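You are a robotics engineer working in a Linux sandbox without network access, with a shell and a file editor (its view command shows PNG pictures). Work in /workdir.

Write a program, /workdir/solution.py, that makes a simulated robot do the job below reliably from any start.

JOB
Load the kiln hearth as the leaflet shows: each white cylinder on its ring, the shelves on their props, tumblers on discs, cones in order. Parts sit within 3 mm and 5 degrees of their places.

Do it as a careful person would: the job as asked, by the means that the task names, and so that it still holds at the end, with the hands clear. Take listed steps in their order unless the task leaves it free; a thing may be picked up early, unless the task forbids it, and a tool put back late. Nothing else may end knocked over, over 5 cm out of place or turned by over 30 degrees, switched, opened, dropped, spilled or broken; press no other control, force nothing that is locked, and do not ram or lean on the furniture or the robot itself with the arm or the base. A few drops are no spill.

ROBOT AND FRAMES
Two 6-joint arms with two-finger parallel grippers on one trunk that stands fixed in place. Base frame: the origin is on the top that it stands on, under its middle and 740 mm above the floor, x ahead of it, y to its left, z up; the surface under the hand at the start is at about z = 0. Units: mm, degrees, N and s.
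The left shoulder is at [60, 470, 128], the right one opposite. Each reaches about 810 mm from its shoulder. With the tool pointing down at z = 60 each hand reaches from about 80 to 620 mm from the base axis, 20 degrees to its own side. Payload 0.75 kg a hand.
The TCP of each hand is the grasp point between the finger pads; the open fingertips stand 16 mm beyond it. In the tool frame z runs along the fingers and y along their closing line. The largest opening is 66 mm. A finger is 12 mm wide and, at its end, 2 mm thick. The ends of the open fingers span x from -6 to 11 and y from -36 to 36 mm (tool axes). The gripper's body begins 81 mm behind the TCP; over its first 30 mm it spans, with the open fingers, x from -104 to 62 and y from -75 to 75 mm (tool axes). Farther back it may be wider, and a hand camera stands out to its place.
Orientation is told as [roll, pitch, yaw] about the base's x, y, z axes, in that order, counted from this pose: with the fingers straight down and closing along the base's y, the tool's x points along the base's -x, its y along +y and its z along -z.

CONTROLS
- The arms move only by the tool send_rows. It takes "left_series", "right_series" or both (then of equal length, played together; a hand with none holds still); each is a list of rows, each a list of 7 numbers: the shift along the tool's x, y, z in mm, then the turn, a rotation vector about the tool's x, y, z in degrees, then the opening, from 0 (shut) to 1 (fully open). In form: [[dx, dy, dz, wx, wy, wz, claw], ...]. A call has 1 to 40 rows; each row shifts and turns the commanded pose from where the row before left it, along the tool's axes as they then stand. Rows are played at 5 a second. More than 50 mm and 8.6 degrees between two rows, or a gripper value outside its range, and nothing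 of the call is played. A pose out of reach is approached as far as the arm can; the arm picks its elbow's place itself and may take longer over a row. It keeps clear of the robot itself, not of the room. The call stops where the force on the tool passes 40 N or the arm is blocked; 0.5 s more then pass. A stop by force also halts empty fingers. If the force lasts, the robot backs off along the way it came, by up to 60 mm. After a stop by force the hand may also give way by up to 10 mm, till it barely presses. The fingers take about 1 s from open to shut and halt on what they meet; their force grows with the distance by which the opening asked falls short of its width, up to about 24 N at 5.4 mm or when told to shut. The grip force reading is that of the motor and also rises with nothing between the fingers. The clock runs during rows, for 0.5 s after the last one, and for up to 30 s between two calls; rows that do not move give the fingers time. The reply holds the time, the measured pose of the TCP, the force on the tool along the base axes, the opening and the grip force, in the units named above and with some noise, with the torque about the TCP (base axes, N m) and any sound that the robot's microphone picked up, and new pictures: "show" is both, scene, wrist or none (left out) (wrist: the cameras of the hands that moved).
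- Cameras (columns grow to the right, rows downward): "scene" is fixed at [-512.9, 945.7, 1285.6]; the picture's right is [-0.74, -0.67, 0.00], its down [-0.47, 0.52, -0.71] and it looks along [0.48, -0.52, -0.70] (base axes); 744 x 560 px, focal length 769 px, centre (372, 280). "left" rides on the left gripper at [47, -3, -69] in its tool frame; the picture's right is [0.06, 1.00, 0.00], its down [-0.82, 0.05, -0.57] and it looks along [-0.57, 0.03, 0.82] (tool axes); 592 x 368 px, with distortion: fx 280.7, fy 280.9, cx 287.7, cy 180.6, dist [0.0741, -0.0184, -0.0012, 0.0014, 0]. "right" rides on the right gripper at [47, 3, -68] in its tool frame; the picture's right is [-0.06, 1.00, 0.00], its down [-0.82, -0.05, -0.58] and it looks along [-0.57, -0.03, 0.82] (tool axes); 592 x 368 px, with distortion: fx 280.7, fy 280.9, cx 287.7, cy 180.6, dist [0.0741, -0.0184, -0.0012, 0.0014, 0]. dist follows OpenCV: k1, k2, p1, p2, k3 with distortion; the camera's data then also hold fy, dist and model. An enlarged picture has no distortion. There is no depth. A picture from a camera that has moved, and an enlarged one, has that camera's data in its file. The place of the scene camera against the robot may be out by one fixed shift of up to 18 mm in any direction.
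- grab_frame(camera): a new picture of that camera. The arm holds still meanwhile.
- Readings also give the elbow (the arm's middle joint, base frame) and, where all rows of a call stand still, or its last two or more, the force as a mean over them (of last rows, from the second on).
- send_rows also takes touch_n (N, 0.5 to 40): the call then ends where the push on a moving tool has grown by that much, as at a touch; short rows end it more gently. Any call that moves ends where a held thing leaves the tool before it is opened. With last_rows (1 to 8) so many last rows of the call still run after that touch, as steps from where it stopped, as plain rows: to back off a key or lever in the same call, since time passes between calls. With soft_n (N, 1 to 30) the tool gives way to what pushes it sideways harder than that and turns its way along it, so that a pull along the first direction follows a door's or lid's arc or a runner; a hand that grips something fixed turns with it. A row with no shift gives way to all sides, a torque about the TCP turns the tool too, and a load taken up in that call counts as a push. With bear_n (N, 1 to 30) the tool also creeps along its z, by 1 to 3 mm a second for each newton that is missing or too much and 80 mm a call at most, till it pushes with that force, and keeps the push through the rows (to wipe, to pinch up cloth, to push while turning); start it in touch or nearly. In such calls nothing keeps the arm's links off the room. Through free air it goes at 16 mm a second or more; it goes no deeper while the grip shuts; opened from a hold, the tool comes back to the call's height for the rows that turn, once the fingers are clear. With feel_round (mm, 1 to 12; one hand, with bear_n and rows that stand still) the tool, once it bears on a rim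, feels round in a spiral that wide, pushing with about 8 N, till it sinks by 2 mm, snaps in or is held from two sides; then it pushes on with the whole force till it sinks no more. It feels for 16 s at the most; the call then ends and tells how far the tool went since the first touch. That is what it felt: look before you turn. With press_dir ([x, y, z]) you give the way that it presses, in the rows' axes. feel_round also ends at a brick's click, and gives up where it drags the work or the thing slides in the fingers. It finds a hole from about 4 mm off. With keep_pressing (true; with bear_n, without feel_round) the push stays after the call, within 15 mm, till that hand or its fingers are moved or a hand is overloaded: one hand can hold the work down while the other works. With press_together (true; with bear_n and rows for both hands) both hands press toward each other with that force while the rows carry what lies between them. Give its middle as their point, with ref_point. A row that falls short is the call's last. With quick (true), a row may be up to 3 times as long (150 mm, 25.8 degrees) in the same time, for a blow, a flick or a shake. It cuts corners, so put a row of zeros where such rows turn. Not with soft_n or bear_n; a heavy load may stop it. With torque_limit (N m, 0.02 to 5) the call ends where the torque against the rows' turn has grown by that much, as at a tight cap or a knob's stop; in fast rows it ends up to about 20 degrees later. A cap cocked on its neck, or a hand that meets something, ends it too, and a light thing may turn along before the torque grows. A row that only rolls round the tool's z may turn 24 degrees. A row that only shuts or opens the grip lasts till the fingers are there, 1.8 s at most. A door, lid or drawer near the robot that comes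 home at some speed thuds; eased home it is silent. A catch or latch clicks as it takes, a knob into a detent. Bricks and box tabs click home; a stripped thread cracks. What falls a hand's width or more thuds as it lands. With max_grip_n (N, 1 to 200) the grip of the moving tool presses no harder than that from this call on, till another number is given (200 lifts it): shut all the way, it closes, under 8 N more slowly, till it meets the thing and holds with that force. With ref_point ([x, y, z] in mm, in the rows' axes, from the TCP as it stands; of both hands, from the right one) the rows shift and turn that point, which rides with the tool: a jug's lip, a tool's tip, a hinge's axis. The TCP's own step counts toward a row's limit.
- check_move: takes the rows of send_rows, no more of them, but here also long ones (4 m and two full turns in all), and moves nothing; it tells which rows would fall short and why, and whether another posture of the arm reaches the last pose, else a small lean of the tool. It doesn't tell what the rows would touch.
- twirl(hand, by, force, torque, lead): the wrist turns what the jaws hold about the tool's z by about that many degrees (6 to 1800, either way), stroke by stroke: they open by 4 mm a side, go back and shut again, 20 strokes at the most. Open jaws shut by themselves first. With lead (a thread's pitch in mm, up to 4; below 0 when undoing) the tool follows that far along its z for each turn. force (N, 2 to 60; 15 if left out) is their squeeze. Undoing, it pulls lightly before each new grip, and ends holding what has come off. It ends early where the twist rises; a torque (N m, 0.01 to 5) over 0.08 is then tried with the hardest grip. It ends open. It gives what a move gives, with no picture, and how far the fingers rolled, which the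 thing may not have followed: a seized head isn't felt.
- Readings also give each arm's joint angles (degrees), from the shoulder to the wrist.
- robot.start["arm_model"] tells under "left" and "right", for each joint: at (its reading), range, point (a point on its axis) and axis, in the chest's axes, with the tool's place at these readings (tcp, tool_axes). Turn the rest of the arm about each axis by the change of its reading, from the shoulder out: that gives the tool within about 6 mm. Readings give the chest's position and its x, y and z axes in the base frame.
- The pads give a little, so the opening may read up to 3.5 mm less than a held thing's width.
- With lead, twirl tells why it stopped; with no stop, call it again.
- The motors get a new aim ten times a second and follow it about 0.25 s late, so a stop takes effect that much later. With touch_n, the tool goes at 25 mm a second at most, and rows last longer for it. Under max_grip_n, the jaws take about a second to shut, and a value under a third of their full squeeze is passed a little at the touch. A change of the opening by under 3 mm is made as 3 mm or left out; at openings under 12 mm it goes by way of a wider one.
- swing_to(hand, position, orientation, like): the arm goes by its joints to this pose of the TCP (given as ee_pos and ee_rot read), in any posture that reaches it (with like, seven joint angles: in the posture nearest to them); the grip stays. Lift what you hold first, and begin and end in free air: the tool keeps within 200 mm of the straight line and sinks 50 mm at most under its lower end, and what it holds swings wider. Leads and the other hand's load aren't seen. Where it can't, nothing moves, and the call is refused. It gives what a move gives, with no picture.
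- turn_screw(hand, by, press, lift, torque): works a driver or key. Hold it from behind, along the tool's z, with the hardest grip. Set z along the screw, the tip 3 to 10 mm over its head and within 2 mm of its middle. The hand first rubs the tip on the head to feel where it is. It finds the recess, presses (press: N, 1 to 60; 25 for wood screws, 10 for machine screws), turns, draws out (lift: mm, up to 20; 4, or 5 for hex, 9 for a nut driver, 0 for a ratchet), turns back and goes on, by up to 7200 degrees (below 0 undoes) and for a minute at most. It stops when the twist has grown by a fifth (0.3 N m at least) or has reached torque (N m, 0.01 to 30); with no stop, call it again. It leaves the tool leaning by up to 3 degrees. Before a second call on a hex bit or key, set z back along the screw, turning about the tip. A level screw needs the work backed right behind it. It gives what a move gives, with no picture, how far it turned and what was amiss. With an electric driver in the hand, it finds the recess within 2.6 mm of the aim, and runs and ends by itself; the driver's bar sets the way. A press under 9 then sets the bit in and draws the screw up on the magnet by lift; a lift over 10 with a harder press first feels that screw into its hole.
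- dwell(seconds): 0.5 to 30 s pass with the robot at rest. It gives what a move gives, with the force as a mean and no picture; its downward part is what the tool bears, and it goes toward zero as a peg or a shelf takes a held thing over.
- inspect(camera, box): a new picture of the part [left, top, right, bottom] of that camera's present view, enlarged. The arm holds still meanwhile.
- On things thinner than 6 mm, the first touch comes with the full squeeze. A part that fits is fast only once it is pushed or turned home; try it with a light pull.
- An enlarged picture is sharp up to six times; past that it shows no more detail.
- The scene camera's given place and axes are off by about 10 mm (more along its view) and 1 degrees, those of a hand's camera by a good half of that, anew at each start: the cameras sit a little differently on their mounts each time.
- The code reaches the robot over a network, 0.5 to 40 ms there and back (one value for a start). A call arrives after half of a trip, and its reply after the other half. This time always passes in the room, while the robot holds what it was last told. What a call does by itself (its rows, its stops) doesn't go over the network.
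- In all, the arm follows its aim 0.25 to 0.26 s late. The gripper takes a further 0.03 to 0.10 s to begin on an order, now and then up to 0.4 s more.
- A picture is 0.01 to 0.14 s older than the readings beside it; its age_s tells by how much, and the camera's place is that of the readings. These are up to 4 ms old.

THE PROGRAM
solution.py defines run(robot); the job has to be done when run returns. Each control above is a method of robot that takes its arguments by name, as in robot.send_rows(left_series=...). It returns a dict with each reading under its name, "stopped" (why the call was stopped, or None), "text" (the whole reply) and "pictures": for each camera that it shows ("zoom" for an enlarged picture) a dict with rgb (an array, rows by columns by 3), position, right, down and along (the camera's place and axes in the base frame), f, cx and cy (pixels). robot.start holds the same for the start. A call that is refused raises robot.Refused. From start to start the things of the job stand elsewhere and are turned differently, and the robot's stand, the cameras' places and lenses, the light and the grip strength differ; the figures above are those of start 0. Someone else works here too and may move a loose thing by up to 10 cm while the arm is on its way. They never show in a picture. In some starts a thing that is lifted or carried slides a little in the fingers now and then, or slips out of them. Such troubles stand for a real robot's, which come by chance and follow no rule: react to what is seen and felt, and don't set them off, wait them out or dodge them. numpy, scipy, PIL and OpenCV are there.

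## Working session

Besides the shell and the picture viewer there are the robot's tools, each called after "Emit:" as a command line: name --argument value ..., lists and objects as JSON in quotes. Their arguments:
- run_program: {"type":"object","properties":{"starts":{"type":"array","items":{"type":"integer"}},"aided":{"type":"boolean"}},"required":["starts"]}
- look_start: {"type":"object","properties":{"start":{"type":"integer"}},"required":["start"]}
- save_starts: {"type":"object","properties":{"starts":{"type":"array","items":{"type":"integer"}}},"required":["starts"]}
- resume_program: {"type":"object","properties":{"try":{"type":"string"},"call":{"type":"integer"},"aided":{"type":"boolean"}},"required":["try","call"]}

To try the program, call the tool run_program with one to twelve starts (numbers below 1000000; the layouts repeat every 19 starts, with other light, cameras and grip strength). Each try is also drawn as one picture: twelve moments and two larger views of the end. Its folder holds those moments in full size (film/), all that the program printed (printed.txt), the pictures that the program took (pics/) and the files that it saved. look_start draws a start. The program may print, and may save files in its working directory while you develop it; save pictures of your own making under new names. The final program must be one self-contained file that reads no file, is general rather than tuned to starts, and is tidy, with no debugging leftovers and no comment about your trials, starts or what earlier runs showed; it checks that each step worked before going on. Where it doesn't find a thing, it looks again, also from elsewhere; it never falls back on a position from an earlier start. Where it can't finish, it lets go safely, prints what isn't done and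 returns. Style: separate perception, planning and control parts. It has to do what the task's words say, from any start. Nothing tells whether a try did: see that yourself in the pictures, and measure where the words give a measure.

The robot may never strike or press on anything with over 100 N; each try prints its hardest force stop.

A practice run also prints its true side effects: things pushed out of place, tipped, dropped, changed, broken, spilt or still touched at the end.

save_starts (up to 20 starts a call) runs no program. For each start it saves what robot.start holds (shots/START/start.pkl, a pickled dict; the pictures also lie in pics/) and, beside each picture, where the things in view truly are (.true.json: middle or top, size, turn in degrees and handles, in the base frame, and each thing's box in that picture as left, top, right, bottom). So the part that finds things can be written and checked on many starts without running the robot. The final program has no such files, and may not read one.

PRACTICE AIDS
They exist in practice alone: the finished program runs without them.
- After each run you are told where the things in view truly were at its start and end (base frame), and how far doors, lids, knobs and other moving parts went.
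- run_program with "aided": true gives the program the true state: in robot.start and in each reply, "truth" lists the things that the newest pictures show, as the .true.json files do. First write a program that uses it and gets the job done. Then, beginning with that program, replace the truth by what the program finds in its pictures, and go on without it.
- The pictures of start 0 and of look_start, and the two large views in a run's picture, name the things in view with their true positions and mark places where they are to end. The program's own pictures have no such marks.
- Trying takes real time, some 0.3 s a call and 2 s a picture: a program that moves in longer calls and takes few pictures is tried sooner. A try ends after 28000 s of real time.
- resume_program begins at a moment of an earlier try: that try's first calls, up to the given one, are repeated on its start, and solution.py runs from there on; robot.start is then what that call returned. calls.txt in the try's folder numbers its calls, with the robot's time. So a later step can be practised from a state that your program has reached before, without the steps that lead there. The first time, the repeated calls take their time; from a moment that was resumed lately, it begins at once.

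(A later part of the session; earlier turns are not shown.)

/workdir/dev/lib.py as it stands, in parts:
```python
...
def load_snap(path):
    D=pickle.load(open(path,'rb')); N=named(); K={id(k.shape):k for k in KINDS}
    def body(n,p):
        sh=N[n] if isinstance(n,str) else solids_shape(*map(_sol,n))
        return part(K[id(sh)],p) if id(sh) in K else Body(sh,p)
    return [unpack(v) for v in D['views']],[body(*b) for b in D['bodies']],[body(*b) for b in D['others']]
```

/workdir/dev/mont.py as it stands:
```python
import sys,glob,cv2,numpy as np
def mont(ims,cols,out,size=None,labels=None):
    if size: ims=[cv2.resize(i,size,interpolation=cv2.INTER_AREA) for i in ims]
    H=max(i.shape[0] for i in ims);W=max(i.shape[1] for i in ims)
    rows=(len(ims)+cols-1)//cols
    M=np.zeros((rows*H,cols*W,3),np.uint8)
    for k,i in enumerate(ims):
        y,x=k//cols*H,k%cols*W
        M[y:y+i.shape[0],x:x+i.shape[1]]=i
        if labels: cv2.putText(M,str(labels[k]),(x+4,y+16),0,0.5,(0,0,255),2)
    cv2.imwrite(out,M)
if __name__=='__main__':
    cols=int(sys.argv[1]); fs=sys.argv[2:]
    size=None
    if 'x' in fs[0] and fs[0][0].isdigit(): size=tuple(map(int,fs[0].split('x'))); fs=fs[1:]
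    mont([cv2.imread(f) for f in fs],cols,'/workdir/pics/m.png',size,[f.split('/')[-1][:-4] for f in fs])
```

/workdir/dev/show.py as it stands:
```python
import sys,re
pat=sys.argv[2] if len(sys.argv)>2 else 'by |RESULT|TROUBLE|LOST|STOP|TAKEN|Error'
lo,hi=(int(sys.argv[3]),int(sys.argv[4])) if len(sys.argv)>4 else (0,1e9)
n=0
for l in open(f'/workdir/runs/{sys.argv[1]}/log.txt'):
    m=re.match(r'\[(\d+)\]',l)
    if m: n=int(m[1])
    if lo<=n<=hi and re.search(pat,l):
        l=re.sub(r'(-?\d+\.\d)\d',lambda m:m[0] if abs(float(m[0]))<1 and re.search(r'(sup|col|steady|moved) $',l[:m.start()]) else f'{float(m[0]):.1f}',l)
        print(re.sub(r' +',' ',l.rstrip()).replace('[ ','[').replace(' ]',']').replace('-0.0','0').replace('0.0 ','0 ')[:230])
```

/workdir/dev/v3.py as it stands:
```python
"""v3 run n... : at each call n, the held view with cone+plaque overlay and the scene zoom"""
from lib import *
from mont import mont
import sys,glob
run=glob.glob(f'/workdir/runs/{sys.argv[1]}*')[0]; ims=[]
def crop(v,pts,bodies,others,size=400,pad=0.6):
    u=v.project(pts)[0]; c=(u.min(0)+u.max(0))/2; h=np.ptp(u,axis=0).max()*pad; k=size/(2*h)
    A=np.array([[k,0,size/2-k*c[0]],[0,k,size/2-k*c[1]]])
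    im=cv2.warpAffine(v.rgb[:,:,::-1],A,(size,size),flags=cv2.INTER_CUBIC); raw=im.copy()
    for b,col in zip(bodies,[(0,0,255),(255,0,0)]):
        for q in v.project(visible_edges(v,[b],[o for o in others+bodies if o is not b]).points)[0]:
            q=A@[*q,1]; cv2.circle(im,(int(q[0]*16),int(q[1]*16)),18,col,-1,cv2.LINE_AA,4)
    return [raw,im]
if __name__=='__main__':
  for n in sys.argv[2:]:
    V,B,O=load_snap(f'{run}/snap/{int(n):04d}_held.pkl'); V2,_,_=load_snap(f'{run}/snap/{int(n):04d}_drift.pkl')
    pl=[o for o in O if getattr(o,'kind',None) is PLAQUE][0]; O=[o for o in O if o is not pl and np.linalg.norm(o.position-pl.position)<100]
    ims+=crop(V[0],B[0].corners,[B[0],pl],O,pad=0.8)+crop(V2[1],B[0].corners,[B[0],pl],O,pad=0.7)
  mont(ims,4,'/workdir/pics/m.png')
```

View /workdir/pics/m.png

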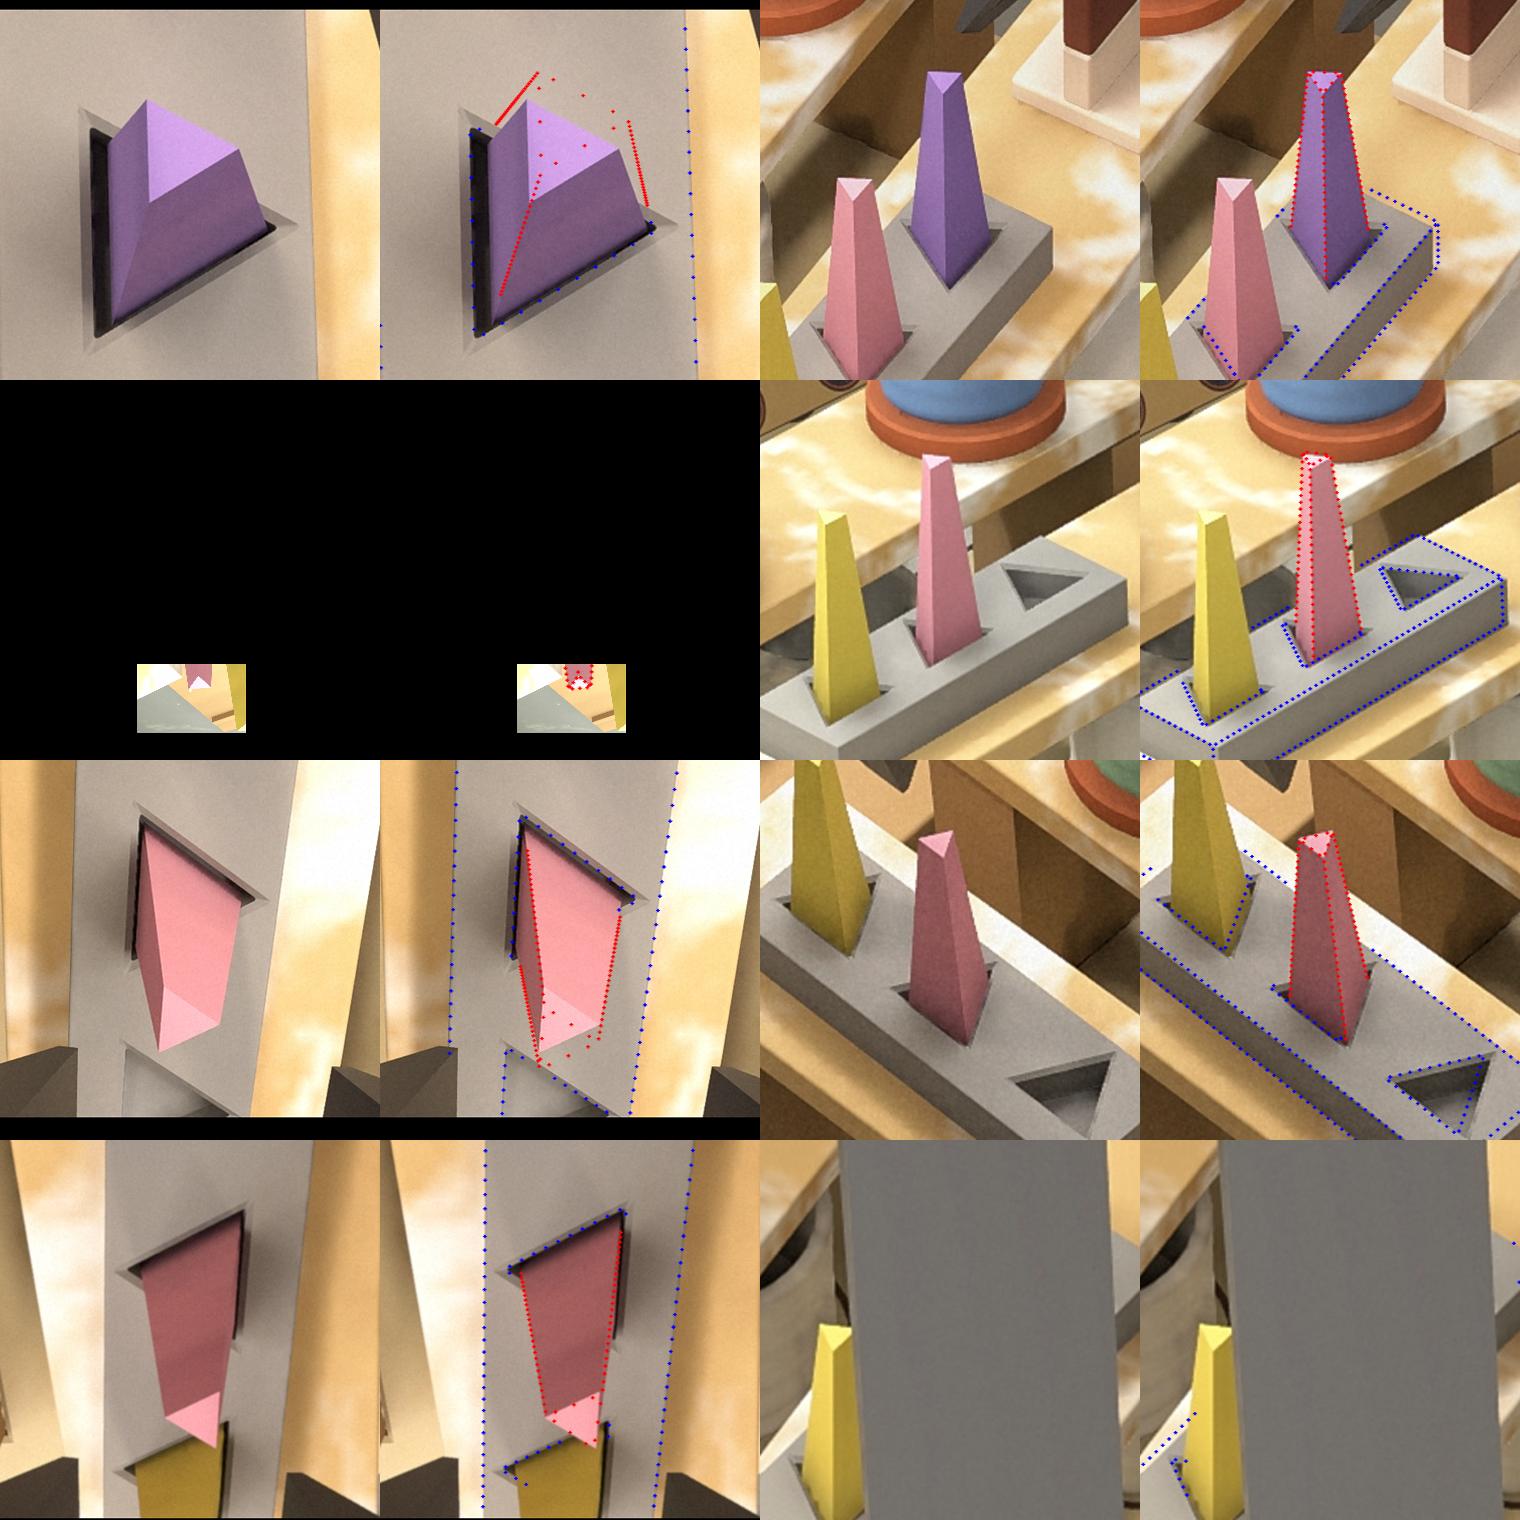

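```bash
cd /workdir; python dev/show.py 034_start113 'cone|plaque|lowered|at goal|held|afar|way|gap|closed|TROUBLE|aside' 965 1170 | cut -c1-150 | grep -v "afar \[0. 0. 0" | head -120
```

```text
[969] plaque [0 0 0 -0. 0. 0.0] 0.8/184
[969] RESULT pink cone 0.9 mm 1.4 deg
[969] purple cone: purple cone at [318.8 -202.1 39.] by right tilt 30 skew 0 cost 3.1 final True to [337.6 42.9 161.1]
[978] gap 9.5 of 9.8 [-0.1 0.2 0.4 0 0.1 0]
[979] closed [-0.2 0 -0.1 0.1 0 0.1] sup 0.92 ev 31
[981] held steady 0.89/30 moved 0.90/30 [0.6 0.1 -0.9 0.1 -0.1 0.3]
[983] held steady 0.43/12 moved 0.91/28 [-0.4 0.2 2.5 1.6 -0.5 1.1] TAKEN
[986] plaque [0.3 -0.1 0. 0. -0. -0.2] 0.7/92
[986] held steady 0.87/26 moved 0.97/29 [-0.7 0.1 1.2 -0. -0.1 0.]
[986] afar [0.8 0.4 0.2 0 0 -0.1] 0.5/11
[990] plaque [0 0.1 0 0. -0. -0.4] 0.8/78
[990] held steady 0.45/15 moved 0.89/46 [1.4 -0.1 -1.1 -2.2 1.9 0.7] TAKEN
[994] plaque [0 0.2 0 -0. -0. -0.1] 0.8/83
[994] held steady 0.90/44 moved 0.89/45 [0.3 0 -0.7 -0.1 0.1 0]
[1000] lowered [0.7 -0.2 11.7] [0 0.7 6.8 0.6 -0.3 0.2] [-2.5 -3.4 -1.3]
[1009] lowered [-0.6 -1.2 11.0] [0.7 1.3 6.8 0.7 -0.2 -0.1] [9.3 13.2 7.1]
[1015] lowered [0 -0.1 12.4] [0.2 0.7 6.9 0.5 -0.2 -0.2] [-1.6 -4.2 -2.5]
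[1018] plaque [-0.3 -1.4 0 0. -0. 0.3] 0.8/69
[1018] held steady 0.81/37 moved 0.84/27 [-1.5 -0.3 0.8 -0.1 -2.8 0.7]
[1018] at goal [1.0 3.7 5.2 0.2 -0.1 -1.0]
[1022] plaque [-0.2 0 0 -0. 0. 0.4] 0.7/97
[1022] held steady 0.86/42 moved 0.91/33 [-0.9 -0.2 -0.2 -0.4 -2.5 0.9]
[1022] afar [-0.1 -0.2 0.2 -0.3 -0. -0.1] 0.4/9
[1026] plaque [0 0 0 0. 0. 0.1] 0.8/80
[1026] held steady 0.86/43 moved 0.85/33 [0.1 0.1 0.4 -1.0 0.2 0.6]
[1030] plaque [0.1 -0.8 0 0. 0. -0.1] 0.8/81
[1030] held steady 0.74/36 moved 0.75/38 [-0.1 -0.1 0.5 -0.4 0.2 0.6]
[1038] lowered [-0.3 0.4 13.9] [0 0.8 13.7 0.4 -0.1 0.1] [8. 9.1 9.5]
[1047] lowered [-0.1 0.2 13.6] [0.2 1.5 13.3 0.6 0 -0.1] [5.2 7. 7.3]
[1056] lowered [0 0.7 13.3] [-0.1 1.4 12.9 0.5 -0.3 0.1] [9.6 15.2 14.4]
[1059] plaque [-0.2 0.8 0 0. 0. 0.6] 0.6/60
[1059] held steady 0.38/18 moved 0.72/33 [0.1 -0.3 -0.1 0.6 -0.2 -1.] TAKEN
[1059] at goal [0.8 -0.6 13. 0.2 0.4 1.6]
[1063] plaque [-0.1 0.1 -0. 0. -0. -0.5] 0.5/64
[1063] held steady 0.69/32 moved 0.76/19 [0.1 -0.1 2.6 0.1 -1.9 -0.2]
[1063] afar [0.3 0.3 0.4 -0.2 0.1 0] 0.3/9
[1067] plaque [-0.1 0 -0. 0. -0. -0.5] 0.5/56
[1067] held steady 0.71/33 moved 0.69/38 [0.7 0 0 0.1 -0.8 0.1]
[1071] plaque [-0.1 0.4 0 0. -0. -0.1] 0.6/58
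[1071] held steady 0.75/35 moved 0.73/35 [0.1 0 0.1 0 -0.1 0.1]
[1076] lowered [0.1 0 11.0] [1.0 1.8 4.7 0.9 0.1 -0.2] [-1.9 -2. 2.4]
[1081] lowered [-0.2 0.3 12.3] [0.4 1.7 4.6 0.8 0 -0.3] [-1.5 -3.8 2.2]
[1090] lowered [0.6 -0.1 11.1] [0.3 0.7 4.7 0.6 0 -0.3] [2.1 4.8 5.2]
[1093] plaque [-0.1 0.1 0 0. -0. 0.1] 0.6/55
[1093] held steady 0.58/25 moved 0.86/39 [1.0 -1.9 0.3 18.3 0.6 -25.8] TAKEN
[1093] at goal [-2.2 1.5 5.0 0.7 3.6 30.6]
[1094] TROUBLE the purple cone can't be set down as it is held
[1097] held steady 0.81/39 moved 0.81/40 [-0.2 -0.2 -0.2 1.0 -0.4 -0.8]
[1099] held steady 0.81/39 moved 0.79/38 [-0.1 -0.1 -0.1 0.6 -0.1 -0.9]
[1100] held steady 0.82/40 moved 0.80/39 [0.1 -0.1 -0.4 0.3 -0.2 0]
[1102] held steady 0.82/39 moved 0.82/39 [0.1 -0.1 -0.2 0.2 -0.2 0.3]
[1106] in the way [0.7 2.7 7.7 0.7 -0.3 -0.4]
[1107] held steady 0.55/27 moved 0.83/40 [0.2 1.8 -0.1 -14.3 -1.8 20.2] TAKEN
[1107] at goal [1.6 6.5 7.6 2.8 -1.5 -25.0]
[1109] held steady 0.73/28 moved 0.83/29 [-2.3 -0.1 3.9 -2.1 -5.7 4.6]
[1111] held steady 0.76/29 moved 0.85/32 [-2.5 -0.1 3.6 -2.3 -6.2 4.7]
[1116] in the way [1.1 1.6 6.5 0.4 -0.5 -0.3]
[1117] held steady 0.50/19 moved 0.70/34 [0.3 0.5 -0.7 -0.6 0.3 -0.4] TAKEN
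[1117] at goal [1.6 2.5 7.4 1.2 -0.7 -0.2]
[1120] put aside: the purple cone is not where it should be
[1120] LOST the purple cone is not where it should be
[1141] found purple cone [351.2 -188.8 39.0] tilt 0 sup 0.85 col 0.87
[1153] check plaque 1.1 sup 0.46/351
[1153] check yellow cone 1.6 sup 0.58/123
[1153] check pink cone 4.9 sup 0.73/110
[1165] check plaque 1.5 sup 0.51/375
[1165] check yellow cone 2.9 sup 0.77/138
[1165] check pink cone 2.1 sup 0.58/145
[1165] FAULT plaque 1.5
[1165] FAULT yellow cone 2.9
[1165] FAULT pink cone 2.1
[1165] plaque: yellow cone at [333.0 98.7 161.] by left tilt 10 skew 0 cost 1.7 final False to [280. 250. 39.]
[1169] near pink cone 0.9/87 [-0.9 -1.1 0.1] 0.0/0 [-0. 0. 0.]
[1169] near plaque 0.9/116 [-0.2 -8.0 0.5] 0.9/46 [-0.9 -6.2 1.1]
```

```bash
cd /workdir/dev; cat > v8.py <<'EOF'
"""v8 run n... : the held view with overlay, and the scene view of the same call"""
from v3 import *
ims=[]
for n in sys.argv[2:]:
    V,B,O=load_snap(f'{run}/snap/{int(n):04d}_held.pkl'); V2,_,_=load_snap(f'{run}/snap/{int(n):04d}_drift.pkl')
    pl=[o for o in O if getattr(o,'kind',None) is PLAQUE][0]; O=[o for o in O if o is not pl and np.linalg.norm(o.position-pl.position)<100]
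    ims+=crop(V[0],B[0].corners,[B[0],pl],O,pad=1.1,size=380)+crop(V2[1],B[0].corners,[B[0],pl],O,pad=0.7,size=380)
mont(ims,4,'/workdir/pics/m.png')
EOF
python v8.py 034_start113 994 1018 1030 1059
```

```text
(no output)
```

View /workdir/pics/m.png

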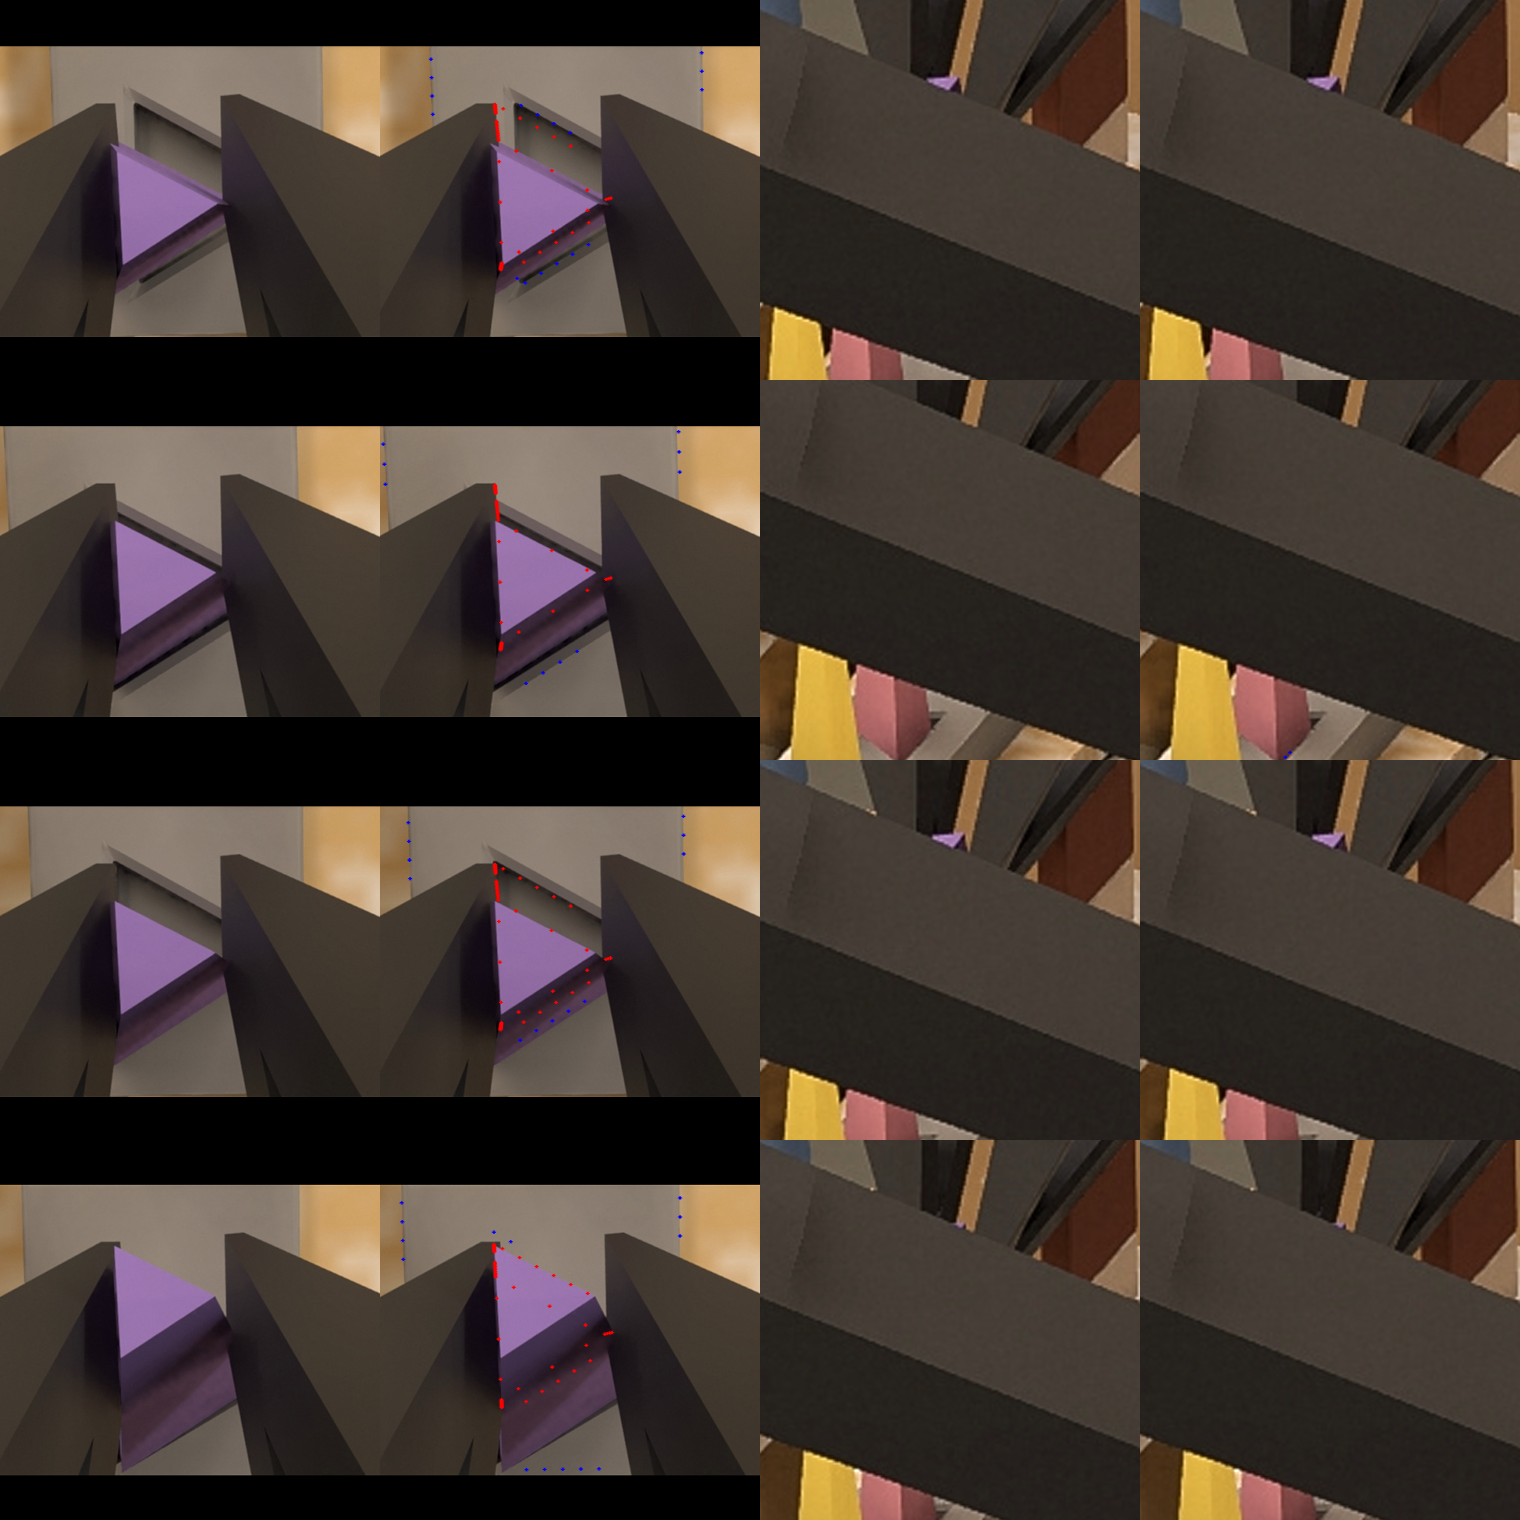

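```bash
cd /workdir; cat src/e2_grasps.py
```

```text
# ======================================================================================================
# Planning: grasps, and the room that they need
# ======================================================================================================

class Relief:
    """A map of heights that tells quickly how much room there is for a hand coming from above."""

    CELL, ORIGIN, SIZE = 1.5, np.array([-150.0, -960.0]), np.array([700, 1280])
    MARGINS = np.array([0, 1.5, 3, 6, 12])
    UPWARD = 0.4   # a gap above a surface counts as 1 / UPWARD times as wide as one beside it

    def __init__(self, bodies):
        self.heights = np.zeros(self.SIZE, np.float32)
        for body in [*bodies, *GUARDS]:
            for solid in body.shape.solids:
                self.draw(solid, body.pose)
        kernels = [cv2.getStructuringElement(cv2.MORPH_ELLIPSE, (2 * round(margin / self.CELL) + 1,) * 2)
                   for margin in self.MARGINS]
        self.layers = np.array([cv2.dilate(self.heights, kernel).ravel() + np.float32(self.UPWARD * margin)
                                for kernel, margin in zip(kernels, self.MARGINS)])
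        self.spikes = np.vstack([np.zeros((0, 3)), *(transform(body.pose, SPIKES[body.shape])
                                                     for body in bodies if body.shape in SPIKES)])

    def cells(self, points):
        return np.clip(((points[..., :2] - self.ORIGIN) / self.CELL + 0.5).astype(np.int32), 0, self.SIZE - 1)

    def draw(self, solid, pose):
        cells = self.cells(transform(pose, solid.corners))
        (x0, y0), (x1, y1) = cells.min(0), cells.max(0) + 1
        xs, ys = (np.arange(a, b, dtype=np.float32) * self.CELL + origin
                  for a, b, origin in zip((x0, y0), (x1, y1), self.ORIGIN))
        top, bottom = np.full((2, len(xs), len(ys)), [[[2000]], [[-2000]]], np.float32)
        for nx, ny, nz, offset in solid.planes @ inverse(pose):
            level = -(nx * xs[:, None] + ny * ys + offset - 0.3 * np.hypot(nx, ny)) / (nz if abs(nz) > 1e-4 else 1e-4)
            top, bottom = (np.minimum(top, level), bottom) if nz > -1e-4 else (top, np.maximum(bottom, level))
        patch = self.heights[x0:x1, y0:y1]
        patch[...] = np.maximum(patch, np.where(top >= bottom, top, 0))

    def height(self, points):
        return self.heights[tuple(np.moveaxis(self.cells(points), -1, 0))]

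    def room(self, poses, points):
        """For each pose, the margin that the points (one set, or one for each pose) keep from the relief."""
        rooms = np.zeros(len(poses))
        for first in range(0, len(poses), 400):
            rows = slice(first, first + 400)
            placed = transform_each(poses[rows], points if points.ndim == 2 else points[rows])
            cells = self.cells(placed) @ [self.SIZE[1], 1]
            gaps = np.array([(placed[..., 2] - layer[cells]).min(1) for layer in self.layers])
            shares = np.clip(gaps[:-1] / np.maximum(gaps[:-1] - gaps[1:], 1e-6), 0, 1)
            rooms[rows] = np.diff(self.MARGINS) @ shares
        return rooms

    def hand_room(self, tools, opening):
        """The margin of the open hand. Thin parts could slip between its points, so theirs are tested against it."""
        rooms = self.room(tools, hand_points([opening])[0])
        offsets = self.spikes - tools[:, None, :3, 3]
        tool, spike = np.nonzero((dot(offsets, offsets) < 200 ** 2) & (rooms[:, None] > 0))
        points = np.einsum("kji,kj->ki", tools[tool, :3, :3], offsets[tool, spike])
        beside = np.column_stack([points[:, 0], np.abs(points[:, 1]) - opening / 2, points[:, 2]])
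        for shape, growths, own in ((FINGER, FINGER_GROWTHS, beside), (PALM, PALM_GROWTHS, points)):
            for solid, growth in zip(shape.solids, growths):
                np.minimum.at(rooms, tool, solid.distance(own) - growth)
        return rooms

    def free_spots(self, table, radius, near, count):
        """Level spots on the table or on its boards, well spread: roomy ones that are not far from some points."""
        steps = cv2.morphologyEx(self.heights, cv2.MORPH_GRADIENT, np.ones((3, 3), np.uint8)) > 1.0
        level, low = (cv2.distanceTransform((~mask).astype(np.uint8), cv2.DIST_L2, 5) * self.CELL
                      for mask in (steps, self.heights > SLAT_TOP + 1))
        spots = level_grid((340, 0), 260, 640, 10.0)
        cells = tuple(self.cells(spots).T)
        spots[:, 2] = self.heights[cells]
        rooms = np.where((level[cells] > radius + 6) & (low[cells] > radius + 14), np.minimum(low[cells], 90), 0)
        rooms[table.distance(spots * [1, 1, 0] - 15 * Z) > -14] = 0
        rooms[np.min([np.linalg.norm(spots - shoulder(side), axis=1) for side in SIDES.values()], axis=0) > 600] = 0
        rooms /= 1 + np.linalg.norm(spots[:, None] - near, axis=2).mean(1) / 500
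        return spots[[column for _, column in best_ratings(rooms[None], spots, count, 60)]]


def spread_points(shape, spacings, growths):
    """Points on a shape's solids, each solid with its own spacing and grown by its own margin."""
    points = []
    for solid, spacing, growth in zip(shape.solids, spacings, growths):
        _, first = np.unique(np.floor(solid.surface / spacing), axis=0, return_index=True)
        own = np.vstack([solid.corners, solid.surface[first]])
        points.append(own + growth * unit(own - solid.centre))
    return np.vstack(points)


FINGER_GROWTHS, PALM_GROWTHS = (0, 1, 3), (7, 5, 7, 7)
FINGER_POINTS = spread_points(FINGER, (5, 10, 20), FINGER_GROWTHS)
PALM_POINTS = spread_points(PALM, (20, 16, 20, 40), PALM_GROWTHS)
SPIKES = {kind.shape: spread_points(kind.shape, (14, 14, 14), (0, 0, 0)) for kind in (TILE, *CONES)}
LINK_POINTS = {index: spread_points(LINKS[index], (60, 60), (12, 12)) for index in (2, 3, 4)}
FINGER_GAP = 5.0       # between each finger and the part on the way down to it
HOVER = 55.0           # how far above a grasp or a place the hand stops to look
STEEPEST = 58.0        # the tool's largest angle from pointing down
TIGHTEST = 1.0         # the least room between the hand and other things
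RELAY_COST = 5.0
SKEWS = (0, 7, -7, 14, -14)
FIRM, GENTLE = 200.0, 4.5   # limits of the grip force in N, for lifting a part and for sliding it


def hand_points(openings):
    fingers = FINGER_POINTS + np.asarray(openings)[:, None, None] / 2 * Y
    palms = np.broadcast_to(PALM_POINTS, (len(fingers), *PALM_POINTS.shape))
    return np.concatenate([fingers, fingers * [1, -1, 1], palms], axis=1)


@dataclass
class Grasps:
    """Poses of the tool in a part's frame, with the width held, the spot touched, a cost and a force for each."""
    tools: np.ndarray
    widths: np.ndarray
    contacts: np.ndarray
    costs: np.ndarray
    forces: np.ndarray

    def __getitem__(self, index):
        return Grasps(*(column[index] for column in vars(self).values()))

    @property
    def openings(self):
        return np.minimum(self.widths + 2 * FINGER_GAP, WIDEST)

    def skewed(self, angle):
        """The same grasps with the tool leaning along its closing line; the part rights itself between the pads."""
        lifts = np.maximum(self.openings / 2 * np.sin(np.radians(abs(angle))) - 2.5, 0)
        lifted = shifted(self.tools, -lifts[:, None] * self.tools[:, :3, 2])
        return replace(self, tools=lifted @ motion(np.array([0, 0, 0, angle, 0, 0]), PADS))


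def grasp_fan(contact, closing, width, cost=0.0, depth=7.0, floor=None, step=10):
    """Grasps that close along one line, coming from all round it; the fingertips stay above a floor, if given."""
    for angle in range(0, 360, step):
        approach = turn(closing * angle) @ -Z
        rotation = np.column_stack([cross(closing, approach), closing, approach])
        tool = make_pose(rotation, contact - rotation @ [1.5, 0, FINGERTIP - depth])
        if floor is not None and approach[2] < 0:
            tool[2, 3] += max(0.0, floor - transform(tool, FINGER.solids[0].corners)[:, 2].min())
        if floor is None or approach[2] < -0.5:
            yield tool, width, contact, cost, FIRM


def cone_fans():
    """Across a face and the opposite edge.

    A lying cone's faces slope too much to lift it by; a gentle grip on them can only slide it. It is lifted from end
    to end or, where it overhangs a step, by the two edges of the face that it lies on.
    """
    def radius(z):
        return np.interp(z, (-30, 30), CONE_RADII)

    def from_lying(z, closing, width, floor, force):
        return [(inverse(lying) @ tool, width, z * Z, 6.0, force)
                for tool, *_ in grasp_fan(transform(lying, z * Z) * [1, 1, 0], closing, width, depth=0.0, floor=floor)]

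    lying, fans = YELLOW.resting(YELLOW.rests[1], 0, 0, 0, 0), []
    for side in (1, -1):
        fans += [grasp_fan(np.array([radius(z) / 4, 0, z]), side * X, 1.5 * radius(z), cost)
                 for z, cost in ((6, 0), (16, 1), (-2, 2.5))]
        fans += [grasp_fan(np.array([-radius(z) / 2, 0, z]), side * Y, 3 ** 0.5 * radius(z), cost, depth=4.5)
                 for z, cost in ((9, 5), (15, 6), (2, 6.5))]
        fans += [from_lying(0, side * X, 60.0, 1.3, FIRM),
                 from_lying(-8, side * Y, 3 ** 0.5 * radius(-8) - 2, 1.8, GENTLE)]
    return fans


def grasps_of(kind):
    width, length, height = np.ptp(kind.shape.corners, axis=0)
    if kind is DISC:
        fans = [grasp_fan(-1.5 * Z, Y, width, depth=3.0, floor=-2.4)]
    elif kind is SHELF:
        fans = [grasp_fan(y * Y, X, width, cost + abs(y) / 6, depth, floor, 5)
                for depth, floor, cost in ((8.0, -9.0, 0.0), (3.0, -3.4, 3.0)) for y in (0, 12, -12)]
    elif kind is PLAQUE:
        fans = [grasp_fan(y * Y, side * X, width, abs(y) / 12, depth=5.0) for y in (0, 15, -15) for side in (1, -1)]
        fans += [grasp_fan(Z, side * X, width, 0.2, depth=3.0, floor=-4.0) for side in (1, -1)]
    elif kind is PROP:
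        fans = [grasp_fan(z * Z, axis, size, cost + extra) for z, cost in ((24, 0.0), (30, 0.8), (12, 0.5), (0, 1.0))
                for axis, size, extra in ((Y, length, 0.0), (X, width, 0.5))]
    elif kind is TILE:
        fans = [grasp_fan(z * Z, axis, size, cost + extra) for z, cost in ((5, 0.0), (11, 0.7), (-9, 1.5))
                for axis, size, extra in ((X, 7.0, 0.0), (Y, length, 2.0))]
    elif kind in CONES:
        fans = cone_fans()
    else:
        fans = [grasp_fan(z * Z, Y, width, cost)
                for z, cost in ((height / 2 - 13, 0.0), (height / 2 - 7, 0.8), (0, 0.8), (13 - height / 2, 1.5))]
    grasps = Grasps(*(np.array(column, float) for column in zip(*itertools.chain(*fans))))
    backs = hand_points(grasps.widths)[:, hand_points([0])[0, :, 2] < -45]
    return grasps[Body(kind.shape, np.eye(4)).distance(transform_each(grasps.tools, backs)).min(1) > 3]


GRASPS = {kind: grasps_of(kind) for kind in KINDS}


def leeway(joints):
    """The joints' room; that of a nearly straight elbow counts for less, as it yields little reach."""
    return np.fmin(joint_room(joints), 0.4 * (joints[:, 2] - USABLE_JOINTS[0, 2]))


def station_costs(model, kind, poses, grasps, relief, start=None):
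    """The cost of each grasp (columns) on the part at each pose (rows), and its best tool pose among the symmetries."""
    turned = poses[:, None] @ kind.symmetries
    approaches = turned[..., 2, :3] @ grasps.tools[:, :3, 2].T
    slopes = np.degrees(np.arcsin(np.clip(np.abs(turned[..., 2, :3] @ grasps.tools[:, :3, 1].T), 0, 1)))
    station, symmetry, grasp = np.nonzero((approaches < -np.cos(np.radians(STEEPEST))) & (slopes < 32))
    tools = turned[station, symmetry] @ grasps.tools[grasp]
    joints = model.rough_joints(tools)
    reach = np.minimum(leeway(joints), leeway(model.rough_joints(shifted(tools, HOVER * Z))))
    station, symmetry, grasp, tools, joints, reach = (
        column[reach > 1.5] for column in (station, symmetry, grasp, tools, joints, reach))
    levers = np.einsum("kij,kj->ki", turned[station, symmetry, :3, :3], grasps.contacts[grasp] - kind.mass_centre)
    costs = ((angle_between(tools[:, :3, 2], -Z) / 32) ** 2 + (slopes[station, symmetry, grasp] / 12) ** 2
             + (angle_between(tools[:, :3, :3] @ model.mount[:3, 2], -Z) / 62) ** 4 + (7 / reach) ** 2
             + dot(levers[:, :2], levers[:, :2]) / 16 ** 2 + (np.minimum(levers[:, 2], 0) / 10) ** 2)
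    if start is not None:
        costs += travel(start, joints) / 250
    rooms = np.zeros(len(costs))
    for opening in np.unique(grasps.openings[grasp]):
        same = grasps.openings[grasp] == opening
        rooms[same] = relief.hand_room(tools[same], opening)
    roomy = rooms > TIGHTEST
    frames = model.frames(joints[roomy])
    for index, points in LINK_POINTS.items():
        rooms[roomy] = np.minimum(rooms[roomy], relief.room(frames[:, index], points))
    costs += np.where(rooms > TIGHTEST, (5.5 / np.maximum(rooms, TIGHTEST)) ** 2, np.inf)
    least = np.full((len(poses), len(grasps.costs)), np.inf)
    best = np.zeros((*least.shape, 4, 4))
    order = np.argsort(-costs)
    least[station[order], grasp[order]], best[station[order], grasp[order]] = costs[order], tools[order]
    return least, best
```

```bash
cd /workdir; cat src/e3_transfers.py; sed -n 60,124p src/e1_routes.py
```

```text
# ======================================================================================================
# Planning: the transfers that take a part to its place
# ======================================================================================================

@dataclass
class Transfer:
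    """One hand takes a part with one grasp and sets it down at a goal; the cost includes what must follow."""
    thing: Part
    arm: object
    grasp: Grasps
    tool: np.ndarray
    skew: float
    goal: np.ndarray
    final: bool
    cost: float


def way_out(tool):
    """The direction nearest to up in which open fingers slide off a part."""
    return unit(Z - tool[:3, 1] * tool[2, 1])


def lookout(model, tool, opening, obstacles):
    """A pose back from a grasp, from which the hand's camera sees the part and the way down to it is free."""
    hover = shifted(tool, HOVER * way_out(tool))
    for distance, share in itertools.product((110, 80, 140, 55), (0, 0.35, 0.7, 1)):
        pose = shifted(tool, distance * unit((1 - share) * way_out(tool) - share * tool[:3, 2]))
        _, row, depth = transform(inverse(pose @ model.mount), transform(tool, 20 * Z))
        joints = model.joints(straight_line(pose, hover, 15.0))
        if abs(row) < 0.5 * depth and joint_room(joints).min() > 1:
            gaps = arm_clearance(model, joints, opening, obstacles, limit=16)
            if gaps.min() >= gaps[-1] - 1:
                return pose
    return hover


def relay_poses(kind, relief, table, near, downs):
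    """Poses in which a part can be set down on free spots."""
    poses = []
    for down in downs:
        rest = kind.resting(down, 0, 0, 0, 0)
        radius = np.linalg.norm(transform(rest, kind.shape.corners)[:, :2], axis=1).max()
        poses += [kind.resting(down, *spot, yaw) for spot in relief.free_spots(table, radius, near, 16 // len(downs))
                  for yaw in kind.yaws(down, 30)]
    return np.array(poses).reshape(-1, 4, 4)


def overhanging_poses(kind, relief, world):
    """Poses in which a cone lies on a board with its thin half over the edge."""
    lying = kind.resting(kind.rests[1], 0, 0, BOARD_TOP, 0)
    outwards = turn(Z * -np.degrees(np.arctan2(lying[1, 2], lying[0, 2])))
    poses, corners = [], at_height(rectangle(*BOARD_SIZE), 0)
    for board, (start, end) in itertools.product(world.boards, zip(corners, np.roll(corners, -1, 0))):
        axes = np.column_stack([cross(unit(end - start), Z), unit(end - start), Z])
        poses += [board.pose @ make_pose(axes @ outwards, spot) @ lying for spot in along(start, end, 28.0)]
    poses = np.array(poses)
    return poses[(relief.room(shifted(poses, 5 * Z), kind.shape.solids[0].surface) > 11)
                 & (world.table.distance(poses[:, :3, 3] * [1, 1, 0] - 15 * Z) < -14)]


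def pick_costs(arm, thing, relief):
    """For each grasp on a part: its cost, the tool's pose and its skew, which is tried if nothing else is easy."""
    grasps, options = GRASPS[thing.kind], []
    for skew in SKEWS:
        costs, tools = station_costs(arm.model, thing.kind, thing.pose[None], grasps.skewed(skew), relief, arm.joints)
        options.append((costs[0] + 0.9 * abs(skew), tools[0], np.full(len(grasps.costs), skew)))
        if options[0][0].min() < 15 or thing.kind in (DISC, SHELF):
            break
    columns = [np.array(column) for column in zip(*options)]
    return [column[columns[0].argmin(0), np.arange(len(grasps.costs))] for column in columns]


def plan_placing(arm, thing, width, goals, relief):
    """The best of the goals for a part as it lies in the fingers, turned as suits the hand.

    Also returns from how high the part has to be let go, if the fingertips would touch down before it.
    """
    grip = inverse(thing.pose) @ arm.tool
    grasp = Grasps(grip[None], np.array([width]), transform(grip, PADS)[None], np.zeros(1), np.array([FIRM]))
    for drop in (0.0, 1.5, 3.0, 4.5):
        costs, tools = station_costs(arm.model, thing.kind, shifted(goals, drop * Z), grasp, relief, arm.joints)
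        if costs.min(initial=np.inf) < np.inf:
            return shifted(tools[costs.argmin(), 0] @ inverse(grip), -drop * Z), drop
    raise Trouble(f"the {thing.kind.name} can't be set down as it is held")


class Planner:
    """Chooses the next transfer, and shuns those that have failed."""

    def __init__(self, world, arms):
        self.world, self.arms = world, arms
        self.failures = []   # transfers, each with how much it counts against its grasp

    def penalties(self, kind):
        """For each arm and grasp, a cost that grows ever faster with the failures of grasps like it."""
        grasps = GRASPS[kind]
        counts = np.zeros((len(self.arms), len(grasps.costs)))
        for failed, weight in self.failures:
            if failed.thing.kind is kind:
                angles = angle_between(grasps.tools[:, :3, 2], failed.grasp.tools[:3, 2])
                alike = np.exp(-(angles / 15) ** 2) * (np.abs(grasps.widths - failed.grasp.widths) < 1)
                counts += weight * np.outer([1.0 if arm is failed.arm else 0.4 for arm in self.arms], alike)
        return 2 * counts + 3 * counts ** 2

    def transfer(self, thing, target, ignored=()):
        """The first transfer of the best way that brings a part to the target; with none, to any free spot.

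        A way is one transfer, or leads over one or two free spots where the part is taken anew.
        """
        kind, grasps, relief = thing.kind, GRASPS[thing.kind], Relief(self.world.bodies(thing, *ignored))
        everything = np.tile(grasps.forces == FIRM, (len(self.arms), 1))
        handling = np.where(everything, grasps.costs + self.penalties(kind), np.inf)

        def costs_at(poses, wanted):
            costs = np.full((len(poses), *wanted.shape), np.inf)
            for index, arm in enumerate(self.arms):
                costs[:, index, wanted[index]] = station_costs(arm.model, kind, poses, grasps[wanted[index]], relief)[0]
            return costs

        def cheapest(totals, goals, final):
            goal, arm, grasp = np.unravel_index(totals.argmin(), totals.shape)
            return Transfer(thing, self.arms[arm], grasps[grasp], tools[arm, grasp], skews[arm, grasp],
                            goals[goal], final, totals.min())

        picks, tools, skews = map(np.array, zip(*(pick_costs(arm, thing, relief) for arm in self.arms)))
        picks, ends = picks + handling, [thing.pose] if target is None else [thing.pose, target]
        places = np.full(picks.shape, np.inf) if target is None else costs_at(target[None], everything)[0]
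        best = cheapest((picks + places)[None], [target], True)
        least = picks.min() + (0 if target is None else (places + handling).min() + RELAY_COST)
        for downs in ([-Z], kind.rests[:2]):
            if least == np.inf or best.cost < least + (1.5 if len(downs) == 1 else 15):
                break
            relays = relay_poses(kind, relief, self.world.table, np.array(ends)[:, :3, 3], downs)
            if kind in CONES and len(downs) > 1:
                relays = np.vstack([relays, overhanging_poses(kind, relief, self.world)])
            if len(relays):
                wanted = (picks < picks.min() + 8) | (places < places.min() + 5) if len(downs) == 1 else everything
                stations = costs_at(relays, wanted)
                onward = np.linalg.norm(relays[:, None, :3, 3] - np.array(ends)[:, :3, 3], axis=2).sum(1) / 500
                if target is not None:
                    last = (stations + places + handling).min((1, 2)) + RELAY_COST
                    arrivals = (stations + last[:, None, None]).min(0)
                    onward += np.minimum(last, (stations + arrivals + handling).min((1, 2)) + RELAY_COST)
                relayed = cheapest(picks + stations + onward[:, None, None], relays, False)
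                best = relayed if relayed.cost < best.cost else best
        return best

    def slide(self, thing):
        """The transfer that slides a part along its level to where it is easiest to lift; None if there is none."""
        kind, grasps, relief = thing.kind, GRASPS[thing.kind], Relief(self.world.bodies(thing))
        gentle, points = grasps.forces == GENTLE, thing.shape.solids[0].surface
        shifts = np.arange(15, 95, 15)[:, None, None] * at_height(polygon(1, 16), 0)
        poses = np.array([shifted(thing.pose, shift) for shift in shifts.reshape(-1, 3)])
        level = relief.height(poses[:, :3, 3]) == relief.height(thing.position)
        free = level & (relief.room(shifted(poses, 3 * Z), points) > 3)
        lifts = np.min([station_costs(arm.model, kind, poses, grasps[~gentle], relief)[0].min(1)
                        for arm in self.arms], axis=0)
        plans = []
        for arm, penalties in zip(self.arms, self.penalties(kind)):
            picks, tools, skews = pick_costs(arm, thing, relief)
            on_way = np.where(free[:, None] & gentle, station_costs(arm.model, kind, poses, grasps, relief)[0], np.inf)
            worst = np.maximum.accumulate(on_way.reshape(len(shifts), -1)).reshape(on_way.shape)
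            totals = picks + penalties + worst + (lifts + np.linalg.norm(shifts, axis=2).ravel() / 30)[:, None]
            goal, grasp = np.unravel_index(totals.argmin(), totals.shape)
            plans.append(Transfer(thing, arm, grasps[grasp], tools[grasp], skews[grasp],
                                  poses[goal], False, totals.min()))
        return min((plan for plan in plans if plan.cost < np.inf), key=lambda plan: plan.cost, default=None)

    def with_clearing(self, transfer, target, kept=()):
        """The transfer, or one that takes a neighbour out of its way if that is worth it."""
        thing = transfer.thing
        spots = np.array([thing.position] if target is None else [thing.position, target[:3, 3]])
        gaps = {other: other.distance(spots).min() - thing.shape.bounds[1]
                for other in self.world.loose if other is not thing and other not in kept}
        near = sorted((other for other in gaps if gaps[other] < 70), key=gaps.get)
        if transfer.cost < 12 or not near or self.transfer(thing, target, near).cost + 9 >= transfer.cost:
            return transfer
        costs = {other: self.transfer(thing, target, [other]).cost for other in near[:4]}
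        for other in sorted(costs, key=costs.get):
            clearing = self.transfer(other, None)
            if not kept:
                clearing = self.with_clearing(clearing, None, [thing])
            if clearing.cost < np.inf and (transfer.cost == np.inf or clearing.cost + costs[other] < transfer.cost):
                return clearing
        return transfer

    def topmost(self, thing):
        """The part itself or, if others lie over it, the one of them that has to go first."""
        lifted = [part(thing.kind, shifted(thing.pose, height * Z)) for height in (8, 25, 50)]
        over = [other for other in self.world.parts if other.position[2] > thing.position[2] + 2
                and other not in self.world.riders(thing) and any(overlap(body, other, 2.5) for body in lifted)]
        return self.topmost(max(over, key=lambda other: other.position[2])) if over else thing

    def options(self, slot):
        """Parts, each with the pose that it has to be taken to (None: out of the way), to get on with a slot."""
        place = part(slot.kind, self.world.target(slot))
        lifted = part(slot.kind, shifted(place.pose, 2 * Z))
        there = [thing for thing in self.world.loose if overlap(lifted, thing, -3.0)]
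        if self.topmost(place) not in [place, *there]:
            return [(self.topmost(place), None)]
        strangers = [thing for thing in there if thing.kind is not slot.kind or len(there) > 1]
        things = strangers or there or [thing for thing in self.world.loose if thing.kind is slot.kind]
        return [(top, place.pose if top is thing and not strangers else None)
                for thing in things for top in [self.topmost(thing)]]

    def next_transfer(self, slot):
        """The transfer that brings a slot nearer to being loaded; None if there is none."""
        plans = [(self.transfer(thing, target), target) for thing, target in self.options(slot)]
        for transfer, target in sorted(plans, key=lambda plan: plan[0].cost + 10 * (plan[1] is None)):
            transfer = self.with_clearing(transfer, target)
            if transfer.cost < np.inf:
                return transfer
        return next(filter(None, (self.slide(transfer.thing) for transfer, _ in plans)), None)
    """Joint angles that lead to the goal, as low as keeps the margin; None if there is no such route."""
    angles = sorted(itertools.product((0, 7, 15, 26, 40), repeat=2), key=lambda pair: sum(pair) + max(pair))
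    routes = [np.array([start, raised(start, up), raised(goal, down), goal]) for up, down in angles]
    routes += [np.array([start, raised(start, up), upright(start), upright(goal), raised(goal, down), goal])
               for up, down in angles[:9]]
    for wanted in (margin, 0.5 * margin):
        for corners in routes:
            path = np.vstack([start, paced(model.side, corners, 22.0)])
            gaps = arm_clearance(model, path, opening, obstacles, load, wanted + 1)
            gone = np.concatenate([[0], np.cumsum(np.linalg.norm(np.diff(model.tool(path)[:, :3, 3], axis=0), axis=1))])
            needed = np.minimum(np.minimum(gaps[0] + 0.08 * gone, gaps[-1] + 0.08 * (gone[-1] - gone)) - 2, wanted)
            if np.all(gaps >= needed):
                return corners[1:]
    return None


def travel(start, goals):
    """How long the way from one posture to others is, in degrees of the large joints."""
    return np.linalg.norm((goals - start) * [1, 1, 0.8, 0.5, 0.5, 0.35], axis=-1)


def viewpoints(model, target, distances, slants):
    """The postures in which the hand's camera is aimed at the target; slants count from the vertical."""
    cameras = []
    for slant, bearing, spin in itertools.product(slants, range(0, 360, 30), range(0, 360, 30)):
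        rotation = turn(Z * bearing) @ turn(Y * (180 + slant)) @ turn(Z * spin)
        cameras += [make_pose(rotation, target - distance * rotation[:, 2]) for distance in distances]
    joints = model.joints(np.array(cameras) @ inverse(model.mount))
    return joints[(joint_room(joints) > 6) & (np.abs(joints[:, 3]) < 80)]


def hidden(model, posture, points, eye):
    """Which of the points an arm in a posture hides from an eye."""
    return np.any([body.hides(points, eye, 5.0) for body in arm_bodies(model.frames(posture), WIDEST)], axis=0)


def parking_posture(model, obstacles, eye, watched):
    """The folded posture that hides the least of some sets of points from an eye."""
    shares = np.array([sum(hidden(model, posture, points, eye).mean() for points in watched) for posture in PARKS])
    risks = np.maximum(40 - arm_clearance(model, PARKS, WIDEST, obstacles), 0)
    return PARKS[(400 * shares + 3 * risks + np.arange(len(PARKS))).argmin()]


def calibration_postures(model, target, start, obstacles, count, random):
    """Postures that together tell the most about the arm's errors, in an order that keeps the way short."""
    joints = viewpoints(model, target, (270, 340, 430, 540), (8, 25, 40, 55))
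    joints = joints[random.permutation(len(joints))[:500]]
    joints = joints[arm_clearance(model, joints, WIDEST, obstacles) >= 40]
    cameras = model.camera(joints)
    weights = 300 / np.linalg.norm(cameras[:, :3, 3] - target, axis=1)[:, None, None] / np.repeat([0.3, 0.12], 3)
    effects = []
    for errors in model.errors + 0.01 * np.diag(ArmModel.SPREAD):
        change = ArmModel(model.side, model.given_mount, errors).camera(joints) @ np.linalg.inv(cameras)
        shifts = transform_each(change, target[None])[:, 0] - target
        effects.append(100 * np.hstack([shifts, turn_vector(change[:, :3, :3])]))
    effects = np.stack(effects, 1) * weights
    gains, known, chosen = effects @ np.swapaxes(effects, 1, 2), np.eye(len(ArmModel.SPREAD)), []
    for _ in range(min(count, len(joints))):
        best = np.linalg.slogdet(known + gains)[1].argmax()
        known, gains[best] = known + gains[best], 0
        chosen.append(joints[best])
    ordered = [start]
    while chosen:
        ordered.append(chosen.pop(travel(ordered[-1], np.array(chosen)).argmin()))
    return ordered[1:]
```

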